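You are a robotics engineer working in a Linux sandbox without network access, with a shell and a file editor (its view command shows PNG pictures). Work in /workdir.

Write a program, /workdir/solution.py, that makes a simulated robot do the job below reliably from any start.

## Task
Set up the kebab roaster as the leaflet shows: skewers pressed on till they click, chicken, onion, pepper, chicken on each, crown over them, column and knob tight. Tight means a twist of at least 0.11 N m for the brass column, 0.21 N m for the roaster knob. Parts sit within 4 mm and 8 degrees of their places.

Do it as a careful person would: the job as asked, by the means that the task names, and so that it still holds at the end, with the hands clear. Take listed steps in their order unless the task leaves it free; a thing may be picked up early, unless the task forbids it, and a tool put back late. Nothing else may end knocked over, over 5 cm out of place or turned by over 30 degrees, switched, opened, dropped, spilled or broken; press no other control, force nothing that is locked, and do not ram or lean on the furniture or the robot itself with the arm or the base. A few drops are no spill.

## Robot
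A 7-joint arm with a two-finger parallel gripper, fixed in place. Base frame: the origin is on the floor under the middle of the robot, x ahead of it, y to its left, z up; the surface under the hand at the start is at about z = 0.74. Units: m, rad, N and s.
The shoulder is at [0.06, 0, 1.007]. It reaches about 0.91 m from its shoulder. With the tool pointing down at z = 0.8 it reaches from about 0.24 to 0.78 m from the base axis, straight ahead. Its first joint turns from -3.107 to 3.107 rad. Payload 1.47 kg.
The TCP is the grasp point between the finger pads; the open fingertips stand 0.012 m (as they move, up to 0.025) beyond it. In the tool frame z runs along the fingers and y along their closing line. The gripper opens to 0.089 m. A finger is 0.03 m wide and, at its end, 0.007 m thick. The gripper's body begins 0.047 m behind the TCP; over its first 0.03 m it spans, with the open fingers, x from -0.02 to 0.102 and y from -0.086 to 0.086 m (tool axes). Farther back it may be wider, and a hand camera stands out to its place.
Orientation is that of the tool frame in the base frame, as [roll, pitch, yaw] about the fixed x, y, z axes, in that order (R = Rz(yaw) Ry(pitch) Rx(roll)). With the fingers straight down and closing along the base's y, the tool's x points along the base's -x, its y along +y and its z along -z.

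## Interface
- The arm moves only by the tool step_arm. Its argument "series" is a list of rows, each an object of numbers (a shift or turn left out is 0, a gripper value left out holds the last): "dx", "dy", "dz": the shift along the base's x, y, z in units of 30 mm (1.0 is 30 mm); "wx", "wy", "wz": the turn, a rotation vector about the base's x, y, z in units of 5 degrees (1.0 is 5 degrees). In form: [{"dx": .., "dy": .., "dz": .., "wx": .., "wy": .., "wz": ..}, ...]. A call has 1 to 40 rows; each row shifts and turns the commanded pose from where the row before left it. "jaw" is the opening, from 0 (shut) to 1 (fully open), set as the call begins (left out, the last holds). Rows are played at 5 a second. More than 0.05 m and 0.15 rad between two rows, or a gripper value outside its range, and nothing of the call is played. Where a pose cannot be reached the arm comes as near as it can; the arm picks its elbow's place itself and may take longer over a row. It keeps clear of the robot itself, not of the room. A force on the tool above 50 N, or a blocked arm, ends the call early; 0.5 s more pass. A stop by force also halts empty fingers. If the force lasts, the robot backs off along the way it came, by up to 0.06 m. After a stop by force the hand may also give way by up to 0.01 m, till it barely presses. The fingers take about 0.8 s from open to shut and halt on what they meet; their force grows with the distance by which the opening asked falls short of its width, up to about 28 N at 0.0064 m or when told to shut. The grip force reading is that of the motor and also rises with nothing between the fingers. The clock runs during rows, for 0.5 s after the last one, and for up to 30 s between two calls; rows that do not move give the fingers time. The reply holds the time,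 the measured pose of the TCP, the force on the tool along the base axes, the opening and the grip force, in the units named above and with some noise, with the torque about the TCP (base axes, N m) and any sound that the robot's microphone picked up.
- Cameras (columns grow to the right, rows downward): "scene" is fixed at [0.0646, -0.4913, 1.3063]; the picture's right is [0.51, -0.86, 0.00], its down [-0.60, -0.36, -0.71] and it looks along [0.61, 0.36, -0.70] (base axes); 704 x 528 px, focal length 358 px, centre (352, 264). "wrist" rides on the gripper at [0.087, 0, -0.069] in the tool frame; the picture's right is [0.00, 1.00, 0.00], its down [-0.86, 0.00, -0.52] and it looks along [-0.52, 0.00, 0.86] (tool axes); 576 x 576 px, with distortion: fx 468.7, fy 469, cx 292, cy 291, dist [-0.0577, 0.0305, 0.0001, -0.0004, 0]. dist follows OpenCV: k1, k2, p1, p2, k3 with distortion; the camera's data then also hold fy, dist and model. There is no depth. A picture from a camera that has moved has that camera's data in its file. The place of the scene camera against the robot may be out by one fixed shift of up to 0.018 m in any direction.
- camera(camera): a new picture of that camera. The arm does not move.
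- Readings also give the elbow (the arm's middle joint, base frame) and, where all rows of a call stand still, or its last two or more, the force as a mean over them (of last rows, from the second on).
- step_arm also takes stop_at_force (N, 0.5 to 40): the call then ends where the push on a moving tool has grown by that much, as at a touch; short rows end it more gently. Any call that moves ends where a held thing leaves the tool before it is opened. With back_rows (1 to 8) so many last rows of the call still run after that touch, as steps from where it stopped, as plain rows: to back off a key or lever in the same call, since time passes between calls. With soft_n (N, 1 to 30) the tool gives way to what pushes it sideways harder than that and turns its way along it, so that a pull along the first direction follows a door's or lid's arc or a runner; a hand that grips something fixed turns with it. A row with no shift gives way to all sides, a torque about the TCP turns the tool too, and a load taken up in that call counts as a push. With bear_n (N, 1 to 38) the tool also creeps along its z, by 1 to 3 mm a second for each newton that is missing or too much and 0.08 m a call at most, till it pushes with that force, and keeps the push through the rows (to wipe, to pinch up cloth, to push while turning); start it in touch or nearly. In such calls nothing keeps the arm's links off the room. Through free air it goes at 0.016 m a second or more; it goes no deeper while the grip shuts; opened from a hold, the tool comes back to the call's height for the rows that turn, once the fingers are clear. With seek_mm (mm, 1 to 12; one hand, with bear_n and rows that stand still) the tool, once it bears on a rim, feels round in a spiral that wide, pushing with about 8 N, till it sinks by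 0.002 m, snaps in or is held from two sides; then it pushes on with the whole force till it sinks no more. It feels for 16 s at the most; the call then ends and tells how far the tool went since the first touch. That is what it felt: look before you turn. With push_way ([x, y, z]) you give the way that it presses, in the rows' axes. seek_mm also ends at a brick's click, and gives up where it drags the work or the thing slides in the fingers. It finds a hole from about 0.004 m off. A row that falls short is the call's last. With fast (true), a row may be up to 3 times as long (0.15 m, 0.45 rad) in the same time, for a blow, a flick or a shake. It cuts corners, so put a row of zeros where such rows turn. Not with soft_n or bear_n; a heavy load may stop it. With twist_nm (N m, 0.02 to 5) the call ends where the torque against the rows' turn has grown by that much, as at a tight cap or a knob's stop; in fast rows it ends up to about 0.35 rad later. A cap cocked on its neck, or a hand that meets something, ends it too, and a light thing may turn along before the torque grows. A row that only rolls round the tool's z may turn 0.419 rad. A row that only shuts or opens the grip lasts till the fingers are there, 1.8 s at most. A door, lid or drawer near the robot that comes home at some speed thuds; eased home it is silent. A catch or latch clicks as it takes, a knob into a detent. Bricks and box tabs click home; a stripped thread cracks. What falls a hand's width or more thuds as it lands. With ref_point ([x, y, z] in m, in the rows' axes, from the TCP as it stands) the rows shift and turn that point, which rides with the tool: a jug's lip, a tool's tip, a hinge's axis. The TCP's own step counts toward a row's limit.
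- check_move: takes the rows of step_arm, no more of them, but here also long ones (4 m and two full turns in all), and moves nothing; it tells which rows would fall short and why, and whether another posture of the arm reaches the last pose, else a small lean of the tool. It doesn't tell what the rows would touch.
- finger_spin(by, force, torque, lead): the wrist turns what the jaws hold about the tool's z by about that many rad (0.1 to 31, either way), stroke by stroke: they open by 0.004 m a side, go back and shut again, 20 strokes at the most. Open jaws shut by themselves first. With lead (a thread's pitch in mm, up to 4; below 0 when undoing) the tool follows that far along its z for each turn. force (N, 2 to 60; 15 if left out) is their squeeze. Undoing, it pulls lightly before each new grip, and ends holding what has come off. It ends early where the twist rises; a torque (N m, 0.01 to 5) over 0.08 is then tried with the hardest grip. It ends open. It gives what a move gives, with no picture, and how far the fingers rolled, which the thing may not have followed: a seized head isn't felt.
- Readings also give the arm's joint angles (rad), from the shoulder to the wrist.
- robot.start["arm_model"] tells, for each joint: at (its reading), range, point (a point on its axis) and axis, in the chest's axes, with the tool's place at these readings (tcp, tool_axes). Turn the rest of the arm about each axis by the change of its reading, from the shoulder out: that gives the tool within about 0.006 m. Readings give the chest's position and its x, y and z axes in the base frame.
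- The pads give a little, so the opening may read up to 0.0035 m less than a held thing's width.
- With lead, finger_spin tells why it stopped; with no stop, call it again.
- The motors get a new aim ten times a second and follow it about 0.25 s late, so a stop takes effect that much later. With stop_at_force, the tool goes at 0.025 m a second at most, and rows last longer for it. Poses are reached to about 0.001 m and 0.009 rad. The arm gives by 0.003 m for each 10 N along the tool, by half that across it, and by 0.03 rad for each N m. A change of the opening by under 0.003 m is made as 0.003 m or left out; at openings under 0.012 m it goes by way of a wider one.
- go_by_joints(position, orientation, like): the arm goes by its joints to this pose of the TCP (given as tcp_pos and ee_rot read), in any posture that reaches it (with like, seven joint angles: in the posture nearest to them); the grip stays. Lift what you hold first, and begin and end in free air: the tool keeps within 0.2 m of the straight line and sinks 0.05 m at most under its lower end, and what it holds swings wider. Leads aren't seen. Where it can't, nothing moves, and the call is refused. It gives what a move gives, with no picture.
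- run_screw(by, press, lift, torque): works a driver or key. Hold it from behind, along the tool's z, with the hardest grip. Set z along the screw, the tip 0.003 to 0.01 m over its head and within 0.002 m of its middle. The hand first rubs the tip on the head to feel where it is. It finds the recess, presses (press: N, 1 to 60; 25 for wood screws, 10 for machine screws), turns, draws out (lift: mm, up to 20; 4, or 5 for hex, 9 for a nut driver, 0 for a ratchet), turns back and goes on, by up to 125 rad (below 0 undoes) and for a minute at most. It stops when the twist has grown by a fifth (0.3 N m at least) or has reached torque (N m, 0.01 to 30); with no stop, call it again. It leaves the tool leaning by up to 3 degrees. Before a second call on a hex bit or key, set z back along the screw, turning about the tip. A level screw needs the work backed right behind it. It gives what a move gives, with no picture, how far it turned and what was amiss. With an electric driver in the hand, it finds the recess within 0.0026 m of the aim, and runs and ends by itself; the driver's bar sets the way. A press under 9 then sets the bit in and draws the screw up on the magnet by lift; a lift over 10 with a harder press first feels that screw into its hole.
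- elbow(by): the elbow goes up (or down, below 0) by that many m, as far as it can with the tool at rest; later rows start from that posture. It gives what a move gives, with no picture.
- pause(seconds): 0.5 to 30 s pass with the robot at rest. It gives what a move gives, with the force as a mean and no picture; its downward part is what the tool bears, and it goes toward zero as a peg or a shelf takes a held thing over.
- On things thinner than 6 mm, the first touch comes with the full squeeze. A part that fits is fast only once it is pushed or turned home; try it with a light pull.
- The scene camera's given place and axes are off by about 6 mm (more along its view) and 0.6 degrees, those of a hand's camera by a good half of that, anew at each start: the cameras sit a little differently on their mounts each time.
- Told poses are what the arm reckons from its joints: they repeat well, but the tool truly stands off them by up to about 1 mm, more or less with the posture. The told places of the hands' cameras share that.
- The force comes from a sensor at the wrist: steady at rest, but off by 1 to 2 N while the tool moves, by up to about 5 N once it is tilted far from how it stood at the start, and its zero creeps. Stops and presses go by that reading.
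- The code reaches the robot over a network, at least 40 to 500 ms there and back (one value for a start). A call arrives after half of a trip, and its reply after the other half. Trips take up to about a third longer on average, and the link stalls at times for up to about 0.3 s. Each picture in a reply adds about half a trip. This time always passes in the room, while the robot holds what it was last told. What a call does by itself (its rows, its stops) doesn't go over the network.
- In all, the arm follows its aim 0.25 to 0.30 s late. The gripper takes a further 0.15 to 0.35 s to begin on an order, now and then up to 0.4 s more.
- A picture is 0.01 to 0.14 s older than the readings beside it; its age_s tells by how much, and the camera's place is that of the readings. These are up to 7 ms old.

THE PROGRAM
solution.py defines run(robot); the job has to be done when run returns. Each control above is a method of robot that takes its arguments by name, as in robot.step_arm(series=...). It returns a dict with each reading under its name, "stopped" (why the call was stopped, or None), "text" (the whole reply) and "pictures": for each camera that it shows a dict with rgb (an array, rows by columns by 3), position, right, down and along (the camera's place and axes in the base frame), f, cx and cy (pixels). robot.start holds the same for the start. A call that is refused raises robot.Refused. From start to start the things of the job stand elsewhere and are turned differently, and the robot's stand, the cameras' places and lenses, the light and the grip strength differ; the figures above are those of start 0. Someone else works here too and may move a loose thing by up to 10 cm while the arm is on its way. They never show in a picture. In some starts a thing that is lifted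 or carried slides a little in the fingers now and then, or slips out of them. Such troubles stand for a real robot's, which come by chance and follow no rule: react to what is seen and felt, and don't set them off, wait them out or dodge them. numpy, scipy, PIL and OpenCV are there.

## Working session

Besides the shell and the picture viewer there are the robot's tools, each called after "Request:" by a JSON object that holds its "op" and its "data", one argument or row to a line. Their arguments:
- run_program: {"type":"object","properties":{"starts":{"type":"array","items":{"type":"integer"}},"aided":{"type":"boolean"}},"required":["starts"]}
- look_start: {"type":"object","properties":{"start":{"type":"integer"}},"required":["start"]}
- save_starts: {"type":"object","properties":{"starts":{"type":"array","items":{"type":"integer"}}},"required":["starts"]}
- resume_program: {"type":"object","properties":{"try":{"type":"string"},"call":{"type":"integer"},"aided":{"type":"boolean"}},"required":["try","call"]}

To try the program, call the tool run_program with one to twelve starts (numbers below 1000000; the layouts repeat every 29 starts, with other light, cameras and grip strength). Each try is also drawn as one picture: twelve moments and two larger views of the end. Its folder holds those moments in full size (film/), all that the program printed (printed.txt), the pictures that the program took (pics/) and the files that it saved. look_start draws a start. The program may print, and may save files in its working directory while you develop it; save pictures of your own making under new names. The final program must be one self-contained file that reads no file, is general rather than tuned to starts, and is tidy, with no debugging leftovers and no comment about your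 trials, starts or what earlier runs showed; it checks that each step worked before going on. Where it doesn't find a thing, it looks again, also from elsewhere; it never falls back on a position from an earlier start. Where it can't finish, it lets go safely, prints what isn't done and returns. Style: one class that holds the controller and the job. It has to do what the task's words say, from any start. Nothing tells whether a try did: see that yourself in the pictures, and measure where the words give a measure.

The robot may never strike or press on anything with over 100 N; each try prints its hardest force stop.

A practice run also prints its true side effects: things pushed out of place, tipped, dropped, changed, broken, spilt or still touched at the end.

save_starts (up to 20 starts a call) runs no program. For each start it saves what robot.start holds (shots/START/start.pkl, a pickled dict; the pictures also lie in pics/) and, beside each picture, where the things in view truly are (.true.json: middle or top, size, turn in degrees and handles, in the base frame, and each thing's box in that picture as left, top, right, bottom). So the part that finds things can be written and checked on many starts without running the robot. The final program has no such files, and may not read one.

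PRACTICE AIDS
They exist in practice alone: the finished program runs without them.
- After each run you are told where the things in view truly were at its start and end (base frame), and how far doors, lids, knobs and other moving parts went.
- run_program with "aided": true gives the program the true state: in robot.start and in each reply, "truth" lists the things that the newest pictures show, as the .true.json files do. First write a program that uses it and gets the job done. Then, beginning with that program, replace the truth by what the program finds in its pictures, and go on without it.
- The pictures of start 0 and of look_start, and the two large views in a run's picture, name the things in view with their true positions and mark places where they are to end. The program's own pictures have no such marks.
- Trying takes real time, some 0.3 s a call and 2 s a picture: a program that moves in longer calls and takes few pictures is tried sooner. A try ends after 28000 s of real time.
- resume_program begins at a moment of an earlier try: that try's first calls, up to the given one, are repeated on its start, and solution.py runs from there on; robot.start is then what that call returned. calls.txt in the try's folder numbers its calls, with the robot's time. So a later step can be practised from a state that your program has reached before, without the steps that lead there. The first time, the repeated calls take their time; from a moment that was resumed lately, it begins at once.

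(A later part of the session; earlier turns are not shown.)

View /tmp/ends022.png

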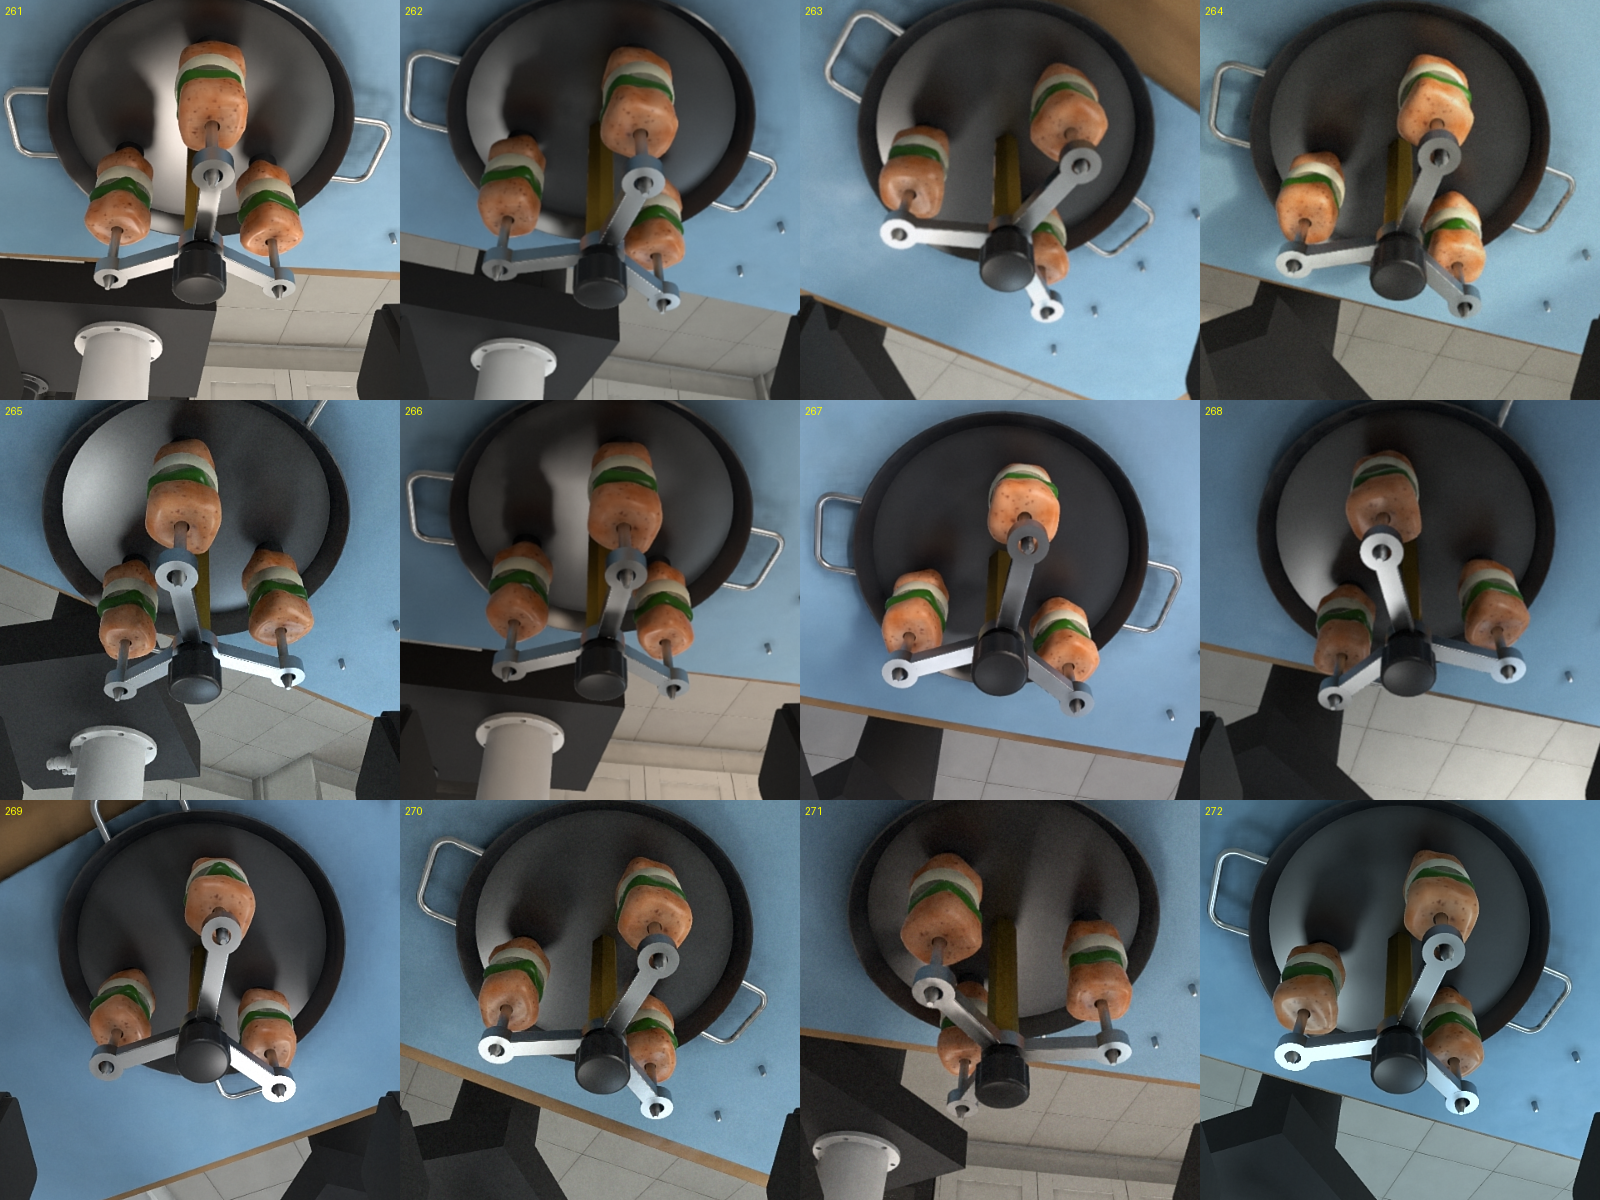

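```bash
cd /workdir && sed -n 1,520p solution.py
```

```text
"""Sets up the kebab roaster: column, skewers, four layers of food, crown and knob.

Every part has a shape model, whose edges are matched to pictures of the hand camera: where it lies,
while it is held, and once it is in its place.
"""
from itertools import product
from types import SimpleNamespace as Item

import cv2
import numpy as np
from scipy.spatial import ConvexHull
from scipy.spatial.transform import Rotation

# ---------------------------------------------------------------- geometry

UP = np.array([0.0, 0.0, 1.0])


def turn(vector):
    return Rotation.from_rotvec(vector).as_matrix()


def turn_between(start, end):
    return Rotation.from_matrix(end @ start.T).as_rotvec()


def length(vector):
    return np.linalg.norm(vector, axis=-1)


def unit(vector):
    return vector / (length(vector)[..., None] + 1e-12)


def dot(a, b):
    return (a * b).sum(-1)


def level(angle):
    """The level unit vector of each compass angle."""
    angle = np.asarray(angle, float)
    return np.stack([np.cos(angle), np.sin(angle), np.zeros_like(angle)], -1)


def compass(vector):
    return np.arctan2(vector[..., 1], vector[..., 0])


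def wrap(angle, period=2 * np.pi):
    return (angle + period / 2) % period - period / 2


def at_height(point, z):
    return np.array([point[0], point[1], z])


def tilt(axes):
    return np.arccos(np.clip(axes[..., 2, 2], -1, 1))


def upright(axes):
    """The axes after the shortest turn that makes their z point up."""
    return turn(unit(np.cross(axes[:, 2] + 1e-9, UP)) * tilt(axes)) @ axes


def grid(centre, half, step, yaw=0.0):
    """A level grid of points round a centre; its first index runs along the yaw."""
    a, b = (np.arange(-round(h / step), round(h / step) + 1) * step for h in np.broadcast_to(half, 2))
    return centre + a[:, None, None] * level(yaw) + b[None, :, None] * level(yaw + np.pi / 2)


# ---------------------------------------------------------------- shapes
# A shape's origin is the middle of its underside. It is made of convex parts, whose outlines show in
# a picture, and of lines, which are sharp edges on it.

BOARD_Z = 0.754
TABLE_Z = 0.739
BOARD_HALF = np.array([0.180, 0.415])
PAN_FLOOR, SEAT, PEG_TOP = 0.0045, 0.0056, 0.020
COLLAR, SHOULDER_OF_COLUMN = 0.0168, 0.116
PEGS = 0.065 * level(np.radians([90, 210, 330]))


def ring(radius, z, at=0.0, count=32):
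    return at + UP * z + radius * level(np.linspace(0, 2 * np.pi, count + 1))


def solid(*points):
    hull = ConvexHull(np.concatenate(points))
    return Item(points=hull.points[hull.vertices], planes=np.unique(hull.equations.round(6), axis=0))


def lathe(*profile, at=0.0, count=20):
    return solid(*(ring(radius, z, at, count) for radius, z in profile))


def bar(start, end, half_width, half_height, count=8):
    side = unit(np.cross(UP, end - start))
    section = level((np.arange(count) + 0.5) * 2 * np.pi / count) / np.cos(np.pi / count)
    section = section[:, :1] * side * half_width + section[:, 1:2] * UP * half_height
    return solid(start + section, end + section)


def shape(name, parts, lines, width, sides, colour=None, slack=0.0, screens=()):
    """width is what the jaws close on, sides the order of the symmetry (0 when round), slack how far
    the true outline strays from the model's; screens are further parts whose outlines are not used."""
    bodies = parts + list(screens)
    points = np.concatenate([body.points for body in bodies] + lines)
    return Item(name=name, parts=parts, bodies=bodies, lines=lines, width=width, sides=sides, colour=colour,
                slack=slack, points=points, height=points[:, 2].max(), radius=length(points[:, :2]).max(), cloud=None)


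def food_shape(name, size, squareness, rounding, sides):
    outline, half = ring(1.0, 0.0, count=24), np.array(size) / 2
    outline /= (np.abs(outline) ** squareness).sum(1, keepdims=True) ** (1 / squareness)
    layers = [outline * (half - rounding * (1 - np.cos(angle)))
              + UP * (half + side * (half - rounding * (1 - np.sin(angle))))
              for side in (-1, 1) for angle in np.radians([0, 45, 90])]
    holes = [ring(0.004, 0.0), ring(0.004, size[2])]
    return shape(name, [solid(*layers)], holes * 3, size[1], sides, name, 0.001)


def pan_shape():
    wire = np.array([[0.113, 0.030, 0.0195], [0.137, 0.030, 0.0195], [0.144, 0.023, 0.0195]])
    wire = np.concatenate([wire, wire[::-1] * [1, -1, 1]])
    handles = [bar(a * [side, 1, 1], b * [side, 1, 1], 0.0023, 0.0023)
               for side in (-1, 1) for a, b in zip(wire, wire[1:])]
    pegs = [lathe((0.003, PAN_FLOOR), (0.003, 0.016), (0.0015, 0.019), at=at, count=12) for at in PEGS]
    stud = lathe((0.003, PAN_FLOOR), (0.003, 0.019), count=12)
    lines = [ring(0.1155, 0.022, count=120), ring(0.1042, PAN_FLOOR, count=120)]
    return shape('pan', handles + 3 * pegs + [stud], lines, 0.0, 1)


def crown_shape():
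    parts = [lathe((0.013, 0), (0.013, 0.010))]
    lines = 3 * [ring(0.0034, 0.010)]
    for end in PEGS:
        way = compass(end)
        parts += [lathe((0.0105, 0), (0.0105, 0.010), at=end), bar(UP * 0.005, end + UP * 0.005, 0.006, 0.005, 4)]
        outline = np.concatenate([0.013 * level(way + np.linspace(-np.pi / 3, -0.48, 4)),
                                  end + 0.0105 * level(way + np.linspace(-2.53, 2.53, 24)),
                                  0.013 * level(way + np.linspace(0.48, np.pi / 3, 4))])
        lines += [ring(0.0047, 0.010, end), UP * 0.010 + outline]
    return shape('crown', [], lines, 0.012, 3, screens=parts)


def board_shape():
    outline = np.array([[1, 1, 0], [-1, 1, 0], [-1, -1, 0], [1, -1, 0], [1, 1, 0]]) * [*BOARD_HALF, 0]
    return shape('board', [], [outline], 0.0, 2, screens=[solid(outline, outline + UP * (TABLE_Z - BOARD_Z))])


def leaflet_shape():
    outline = np.array([[0, 1, 0], [0, -1, 0], [1, -1, 1], [1, 1, 1], [0, 1, 0]]) * [0.152, 0.21, 0.265]
    kind = shape('leaflet', [], [outline], 0.0, 1, screens=[solid(outline, outline * [1, 1, 0])])
    foot, top = np.linspace(outline[0], outline[1], 30), np.linspace(outline[3], outline[2], 30)
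    kind.cloud = np.linspace(foot, top, 22).reshape(-1, 3)
    return kind


LEAFLET = leaflet_shape()
PAN = pan_shape()
BOWL = shape('bowl', [], PAN.lines, 0.0, 0)
CROWN = crown_shape()
BOARD = board_shape()
COLUMN = shape('column', [lathe((0.010, 0), (0.010, 0.116), count=6), lathe((0.003, 0.116), (0.003, 0.139))],
               [ring(0.010, 0.116, count=6)], 0.018, 6, 'brass')
SKEWER = shape('skewer',
               [lathe((0.012, 0), (0.012, COLLAR)), lathe((0.0035, COLLAR), (0.0035, 0.128), (0.0015, 0.135))],
               [ring(0.012, COLLAR)], 0.007, 0)
KNOB = shape('knob', [lathe((0.011, 0.0048), (0.0155, 0.009), (0.0155, 0.0257), (0.008, 0.0275)),
                      lathe((0.011, 0), (0.011, 0.0048))],
             [ring(0.0155, 0.0257), ring(0.011, 0)] + 3 * [ring(0.003, 0)], 0.031, 0, 'black')
CHICKEN = food_shape('chicken', (0.041, 0.0385, 0.022), 3.5, 0.0045, 2)
ONION = food_shape('onion', (0.0435, 0.0435, 0.013), 2, 0.001, 0)
PEPPER = food_shape('pepper', (0.0373, 0.0373, 0.011), 6, 0.004, 4)
STUD = shape('stud', COLUMN.parts[1:], [], 0.0, 0)
FOOT = shape('foot', SKEWER.parts[:1], SKEWER.lines + [ring(0.012, 0), ring(0.003, 0)], 0.0, 0,
             screens=SKEWER.parts[1:])
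HOLE = shape('hole', [], [ring(0.004, 0.0)], 0.0, 0)
FOOD = (CHICKEN, ONION, PEPPER)
POSTS = (COLUMN, SKEWER)


def thing(kind, place, axes=np.eye(3), score=0.0):
    return Item(shape=kind, place=np.array(place, float), axes=axes, score=score)


def placed(item, points):
    return item.place + points @ item.axes.T


def middle(item):
    return placed(item, UP * item.shape.height / 2)


def moved(item, shift=0.0, spin=(0, 0, 0)):
    """A copy that is shifted, and turned about its middle."""
    axes = turn(spin) @ item.axes
    return thing(item.shape, middle(item) + shift - axes[:, 2] * item.shape.height / 2, axes, item.score)


def cloud(item):
    """Points a few millimetres apart that fill a thing."""
    kind = item.shape
    if kind.cloud is None:
        points = [np.linspace(a, b, 2 + int(length(b - a) / 0.005))
                  for line in kind.lines for a, b in zip(line, line[1:])]
        for body in kind.bodies:
            for z in np.arange(body.points[:, 2].max(), body.points[:, 2].min(), -0.006):
                cut = np.minimum(body.points, [1, 1, z])
                points += [cut, (cut + at_height(cut.mean(0), z)) / 2]
        points = np.concatenate(points)
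        kind.cloud = points[np.unique(np.round(points / 0.004), axis=0, return_index=True)[1]]
    return placed(item, kind.cloud)


def roaster_shape(mounted):
    """The pan with things on it. Those that may be turned any way only serve as screens."""
    parts, lines, screens = list(PAN.parts), list(PAN.lines), []
    for item in mounted:
        kind = item.shape
        if kind in FOOD:
            screens.append(lathe((kind.radius + 0.002, 0), (kind.radius + 0.002, kind.height + 0.002), at=item.place))
            continue
        bodies = [solid(placed(item, body.points)) for body in kind.bodies]
        if kind is COLUMN:
            screens.append(lathe((0.011, 0), (0.011, SHOULDER_OF_COLUMN), at=item.place))
            parts += 3 * bodies[1:]
        else:
            (parts if kind.parts else screens).extend(bodies)
            lines += [placed(item, line) for line in kind.lines]
    return shape('pan', parts, lines, 0.0, 1, screens=screens)


def hidden(points, eye, part):
    """Which points a convex part hides from an eye."""
    normals, offsets = part.planes[:, :3], part.planes[:, 3] + 0.0002
    outside, rate = points @ normals.T + offsets, (eye - points) @ normals.T + 1e-12
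    crossing = -outside / rate
    return np.where(rate < 0, crossing, 0).max(1, initial=0) < np.where(rate > 0, crossing, 1).min(1, initial=1)


# ---------------------------------------------------------------- pictures

# Logs of red and of blue over green, less those of the board.
COLOURS = {'board': [(0.0, 0.0), (0.1, -0.08)],
           'grey': [(0.21, -0.12)],
           'onion': [(0.25, -0.28)],
           'wood': [(0.40, -0.43), (0.48, -0.52), (0.60, -0.68)],
           'chicken': [(0.47, -0.34), (0.60, -0.46), (0.75, -0.62)],
           'pepper': [(-0.30, -1.0), (-0.12, -0.55)],
           'brass': [(0.33, -1.1), (0.28, -0.75)]}


def make_view(picture):
    left, _, right = np.linalg.svd(np.array([picture['right'], picture['down'], picture['along']]).T)
    view = Item(rgb=np.ascontiguousarray(picture['rgb'], np.uint8), told_axes=left @ right,
                told_place=np.array(picture['position'], float),
                focal=np.array([picture['f'], picture.get('fy', picture['f'])], float),
                centre=np.array([picture['cx'], picture['cy']], float),
                dist=np.array(picture.get('dist', np.zeros(5)), float), maps={})
    view.valid = np.ones(view.rgb.shape[:2], np.float32)
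    soft = cv2.GaussianBlur(np.sqrt(np.float32(view.rgb) + 10), (0, 0), 0.8)
    view.slope = np.concatenate([cv2.Sobel(soft, -1, 1, 0), cv2.Sobel(soft, -1, 0, 1)], -1) / 8
    view.grain = 2 * np.median(length(view.slope)) + 0.05
    return remount(view, np.zeros(6))


def remount(view, mount):
    """Corrects the camera's pose by a shift and a turn in its own axes."""
    view.place = view.told_place + view.told_axes @ mount[:3]
    view.axes = view.told_axes @ turn(mount[3:])
    return view


def project(view, points):
    local = (points - view.place) @ view.axes
    depth = np.maximum(local[..., 2], 1e-3)
    x, y = np.clip(local[..., 0] / depth, -3, 3), np.clip(local[..., 1] / depth, -3, 3)
    k1, k2, p1, p2, k3 = view.dist
    r2 = np.minimum(x * x + y * y, 1.5)
    gain = 1 + r2 * (k1 + r2 * (k2 + r2 * k3))
    return np.stack([x * gain + 2 * p1 * x * y + p2 * (r2 + 2 * x * x),
                     y * gain + 2 * p2 * x * y + p1 * (r2 + 2 * y * y)], -1) * view.focal + view.centre


def sample(image, pixels):
    """The image's values at any array of pixel places; zero outside."""
    flat = pixels.reshape(-1, 2).astype(np.float32)
    count, width = len(flat), 256
    flat = np.concatenate([flat, np.zeros((width - count % width, 2), np.float32)]).reshape(-1, width, 2)
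    values = cv2.remap(image, flat, None, cv2.INTER_LINEAR)
    return values.reshape((-1,) + image.shape[2:])[:count].reshape(pixels.shape[:-1] + image.shape[2:])


def masked(view, point_sets):
    """A copy of a view in which what lies behind some convex bodies does not count."""
    cover = np.zeros(view.valid.shape, np.uint8)
    for points in point_sets:
        cv2.fillConvexPoly(cover, cv2.convexHull(project(view, points).astype(np.int32)), 1)
    return Item(**{**vars(view), 'maps': {}, 'valid': view.valid * (1 - cv2.dilate(cover, np.ones((11, 11))))})


def without(view, items):
    return masked(view, [placed(item, body.points) for item in items for body in item.shape.bodies])


def pixel_size(view, point):
    return length(point - view.place) / view.focal[0]


def tint(rgb):
    logs = np.log(np.float32(rgb) + 8)
    return logs[..., ::2] - logs[..., 1:2]


def colour_map(view, name):
    """How far each pixel has the named colour, from 0 to 1."""
    if name not in view.maps:
        rgb = cv2.GaussianBlur(np.float32(view.rgb), (0, 0), 1.2)
        red, blue = np.moveaxis(tint(rgb) - view.board_tint, -1, 0)
        apart = {key: np.min([np.hypot(red - r - blue + b, 2.5 * (red - r + blue - b)) for r, b in tints], 0)
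                 for key, tints in COLOURS.items()}
        nearest = np.min(list(apart.values()), 0)
        for key in COLOURS:
            view.maps[key] = np.clip(1 - (apart[key] - nearest) / 0.05, 0, 1).astype(np.float32) * view.valid
        light = rgb.max(-1)
        dark = np.clip((0.7 - light / np.percentile(light, 70)) / 0.2, 0, 1)
        view.maps['black'] = dark * view.maps['grey']
    return view.maps[name]


def edge_map(view, blur):
    """The way that edges run at each pixel, as the cosine and sine of twice their angle, and its validity."""
    if blur not in view.maps:
        for stale in [key for key in view.maps if isinstance(key, int)][:-1]:
            del view.maps[stale]
        across, down = view.slope[..., :3], view.slope[..., 3:]
        a, b, c = dot(across, across), dot(down, down), dot(across, down)
        energy = np.maximum(a + b, 1.3 * cv2.GaussianBlur(a + b, (0, 0), 2.5)) + (1.5 * view.grain) ** 2
        field = np.stack([a - b, 2 * c], -1) * (view.valid / energy)[..., None]
        if blur:
            field = cv2.GaussianBlur(field, (0, 0), blur) * np.hypot(1, blur / 1.8)
        view.maps[blur] = np.dstack([field, view.valid]).astype(np.float32)
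    return view.maps[blur]


def edges_of(item, view, spacing):
    """Points on the edges that a view shows of a thing, in its own axes, about so many pixels apart."""
    kind = item.shape
    paths = list(kind.lines)
    for part in kind.parts:
        pixels = project(view, placed(item, part.points)).astype(np.float32)
        order = cv2.convexHull(pixels, returnPoints=False).ravel()
        paths.append(part.points[np.append(order, order[0])])
    starts = np.concatenate([path[:-1] for path in paths])
    steps = np.concatenate([np.diff(path, axis=0) for path in paths])
    eye = (view.place - item.place) @ item.axes
    spans = length(np.cross(steps, unit(eye - starts))) / length(eye - starts) * view.focal[0] + 1e-9
    ends = np.cumsum(spans)
    marks = np.arange(0, ends[-1], spacing)
    index = np.searchsorted(ends, marks)
    points = starts[index] + steps[index] * (1 - (ends[index] - marks) / spans[index])[:, None]
    for body in kind.bodies:
        shown = ~hidden(points, eye, body)
        points, index = points[shown], index[shown]
    pixels = project(view, placed(item, points))
    along = unit(project(view, placed(item, points + 1e-4 * unit(steps[index]))) - pixels)
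    return Item(points=points, pixels=pixels, normals=along[:, ::-1] * [1, -1],
                outline=index >= sum(len(line) - 1 for line in kind.lines))


def match(item, views, shifts=np.zeros((1, 3)), blur=0.0):
    """How well the views show a thing at each of some shifts, from about 0 to 1."""
    total, shares = np.zeros(len(shifts)), [np.zeros(len(shifts))]
    centre = middle(item)
    for view in views:
        reach = (length(shifts).max() + max(item.shape.radius, item.shape.height)) / pixel_size(view, centre)
        if (np.abs(project(view, centre) - view.centre) > view.centre + 1.5 * reach).any():
            continue
        soft = int(round(blur / pixel_size(view, centre)))
        edges = edges_of(item, view, 3 + soft)
        if not len(edges.points):
            continue
        points = placed(item, edges.points)
        rates = np.stack([project(view, points + 1e-3 * axis) - edges.pixels for axis in np.eye(3)]) / 1e-3
        offsets = np.tensordot(shifts, rates, 1).astype(np.float32)
        field = sample(edge_map(view, soft), edges.pixels + offsets)
        x, y = edges.normals.T
        ways = np.stack([x * x - y * y, 2 * x * y], 1)
        weight = 1 / (1 + 0.9 * ways @ ways.mean(0))  # so that long straight edges do not outvote the rest
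        weight /= weight.sum()
        score = dot(field[..., :2], ways) @ weight
        if item.shape.colour and edges.outline.any():
            rim = edges.points[edges.outline]
            inset = min(item.shape.radius, item.shape.height / 2)
            core = UP * np.clip(rim[:, 2:], inset, item.shape.height - inset)
            inner, outer = (sample(colour_map(view, item.shape.colour), offsets[:, edges.outline]
                                   + project(view, placed(item, core + (rim - core) * k))) for k in (0.7, 1.3))
            score = (score + np.average(inner - outer, 1, weight[edges.outline])) / 2
        total += score
        shares.append(field[..., 2] @ weight)
    enough = 0.3 if item.shape.radius > 0.1 else 0.9
    return total / (0.2 + np.sum(shares, 0)) * np.minimum(np.max(shares, 0) / enough, 1)


def nearest_edges(item, view, reach):
    """The edges of a thing, each with its distance in pixels to the picture's edge and a weight."""
    edges = edges_of(item, view, 3)
    slack = edges.outline * item.shape.slack / pixel_size(view, middle(item))
    reach = np.hypot(reach, 1.5 * slack)[:, None]
    steps = np.arange(-np.ceil(reach.max(initial=1)) - 1, np.ceil(reach.max(initial=1)) + 2)
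    pixels = edges.pixels[:, None] + steps[:, None] * edges.normals[:, None]
    slope = sample(view.slope, pixels)
    x, y = edges.normals.T[:, :, None, None]
    across = length(slope[..., :3] * x + slope[..., 3:] * y)
    along = length(slope[..., :3] * y - slope[..., 3:] * x)
    before, here, after = across[:, :-2], across[:, 1:-1], across[:, 2:]
    clear = np.maximum(here - 1.5 * along[:, 1:-1], 0) * (here >= before) * (here > after)
    peak = (np.sqrt(clear) * np.exp(-(steps[1:-1] / reach) ** 2)).argmax(1)
    before, here, after, clear = (a[np.arange(len(peak)), peak] for a in (before, here, after, clear))
    edges.distance = steps[peak + 1] + (after - before) / (2 * (2 * here - before - after) + 1e-9) * (clear > 0)
    edges.valid = sample(view.valid, pixels).min(1, initial=1) > 0.99
    edges.weight = edges.valid * clear ** 2 / (clear ** 2 + (2 * view.grain) ** 2)
    edges.scatter = np.hypot(0.5, slack)
    return edges


def refine(item, views, shift, spin, reaches=(5, 3, 2, 2), mount=None):
    """Fits a thing's pose to the pictures' edges.

    shift and spin say how far it may be out along and about each base axis. A mount that is given is
    fitted too, and the views are corrected by it.
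    """
    freedom = np.concatenate([np.broadcast_to(shift, 3), np.broadcast_to(spin, 3), np.zeros(6)])
    change = np.zeros(12)
    if mount is not None:
        freedom[6:], change[6:] = [0.004] * 3 + [0.007] * 3, mount
    free = np.flatnonzero(freedom)

    def pixels_at(values, view, points):
        if mount is not None:
            remount(view, values[6:])
        return project(view, placed(moved(item, values[:3], values[3:6]), points))

    for reach in reaches:
        rates, found = [], []
        for view in views:
            edges = nearest_edges(moved(item, change[:3], change[3:6]), view, reach)
            rates.append(np.stack([dot(pixels_at(change + 1e-5 * np.eye(12)[i], view, edges.points) - edges.pixels,
                                       edges.normals) / 1e-5 for i in free], 1))
            found.append([edges.distance, edges.weight, np.hypot(edges.scatter, (reach - 2) / 3)])
        rates, (distance, weight, scatter) = np.concatenate(rates), np.concatenate(found, 1)
        step, stiffness = np.zeros(len(free)), 4 / freedom[free] ** 2
        for widening in (4, 2, 1, 1, 1):
            trust = weight / (scatter ** 2 + ((distance - rates @ step) / widening) ** 2)
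            step = np.linalg.solve((rates.T * trust) @ rates + np.diag(stiffness),
                                   (rates.T * trust) @ distance - stiffness * change[free])
        change[free] += step
        if mount is not None:
            mount[:] = change[6:]
            for view in views:
                remount(view, mount)
    result = moved(item, change[:3], change[3:6])
    result.score = match(result, views, blur=0.6 * item.shape.slack)[0]
    return result


def best_of(item, views, shifts, blur):
    """The thing at the one of some shifts that matches best."""
    scores = match(item, views, shifts, blur)
    return thing(item.shape, item.place + shifts[scores.argmax()], item.axes, scores.max())


def best_shift(item, views, half, step):
    """The thing at the shift that matches best, up to so far along each axis."""
    counts = [np.arange(-round(h / step), round(h / step) + 1) for h in half]
    return best_of(item, views, step * np.stack(np.meshgrid(*counts), -1).reshape(-1, 3), 0.6 * step)


def best(items, count=None):
    ranked = sorted(items, key=lambda item: -item.score)
    return ranked[:count] if count else ranked[0]


def yaws(kind, step):
    """Turns about the upright that move the shape's outermost point by about a step each."""
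    if not kind.sides:
        return [np.eye(3)]
    period = 2 * np.pi / kind.sides
    return [turn(UP * yaw) for yaw in np.linspace(0, period, int(np.ceil(period * kind.radius / step)), endpoint=False)]


def beside(board, places):
    """How far places are beyond the board's edge."""
    return (np.abs((places - board.place) @ board.axes)[..., :2] - BOARD_HALF).max(-1)


def on_table(board, places):
    """Which places are near the board and not beyond the table's front edge."""
    return (beside(board, places) < 0.13) & ((places - board.place) @ board.axes[:, 0] > -BOARD_HALF[0] - 0.02)


def support(board, place):
    """The point of the board or of the table under a place."""
    return at_height(place, BOARD_Z if beside(board, place) < 0 else TABLE_Z)


def search(kind, views, board, near, reach):
    """The likeliest things of a kind that stand on and round the board, within reach of a place; the best first."""
    cells = grid(near, reach, 0.08).reshape(-1, 3)
    cells = cells[on_table(board, cells) | on_table(board, cells + 0.05 * board.axes[:, 0])]
    guesses = [thing(kind, support(board, cell), axes) for cell in [near, *cells]
               for axes in yaws(kind, 0.02 if kind.colour else 0.008)]
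    shifts = grid(np.zeros(3), 0.04, 0.004).reshape(-1, 3)
    scores = np.array([match(guess, views, shifts, 0.0024) for guess in guesses])
    middles = np.array([middle(guess) + shifts for guess in guesses])
    found = []
    for _ in range(12):
        i, j = np.unravel_index(scores.argmax(), scores.shape)
```

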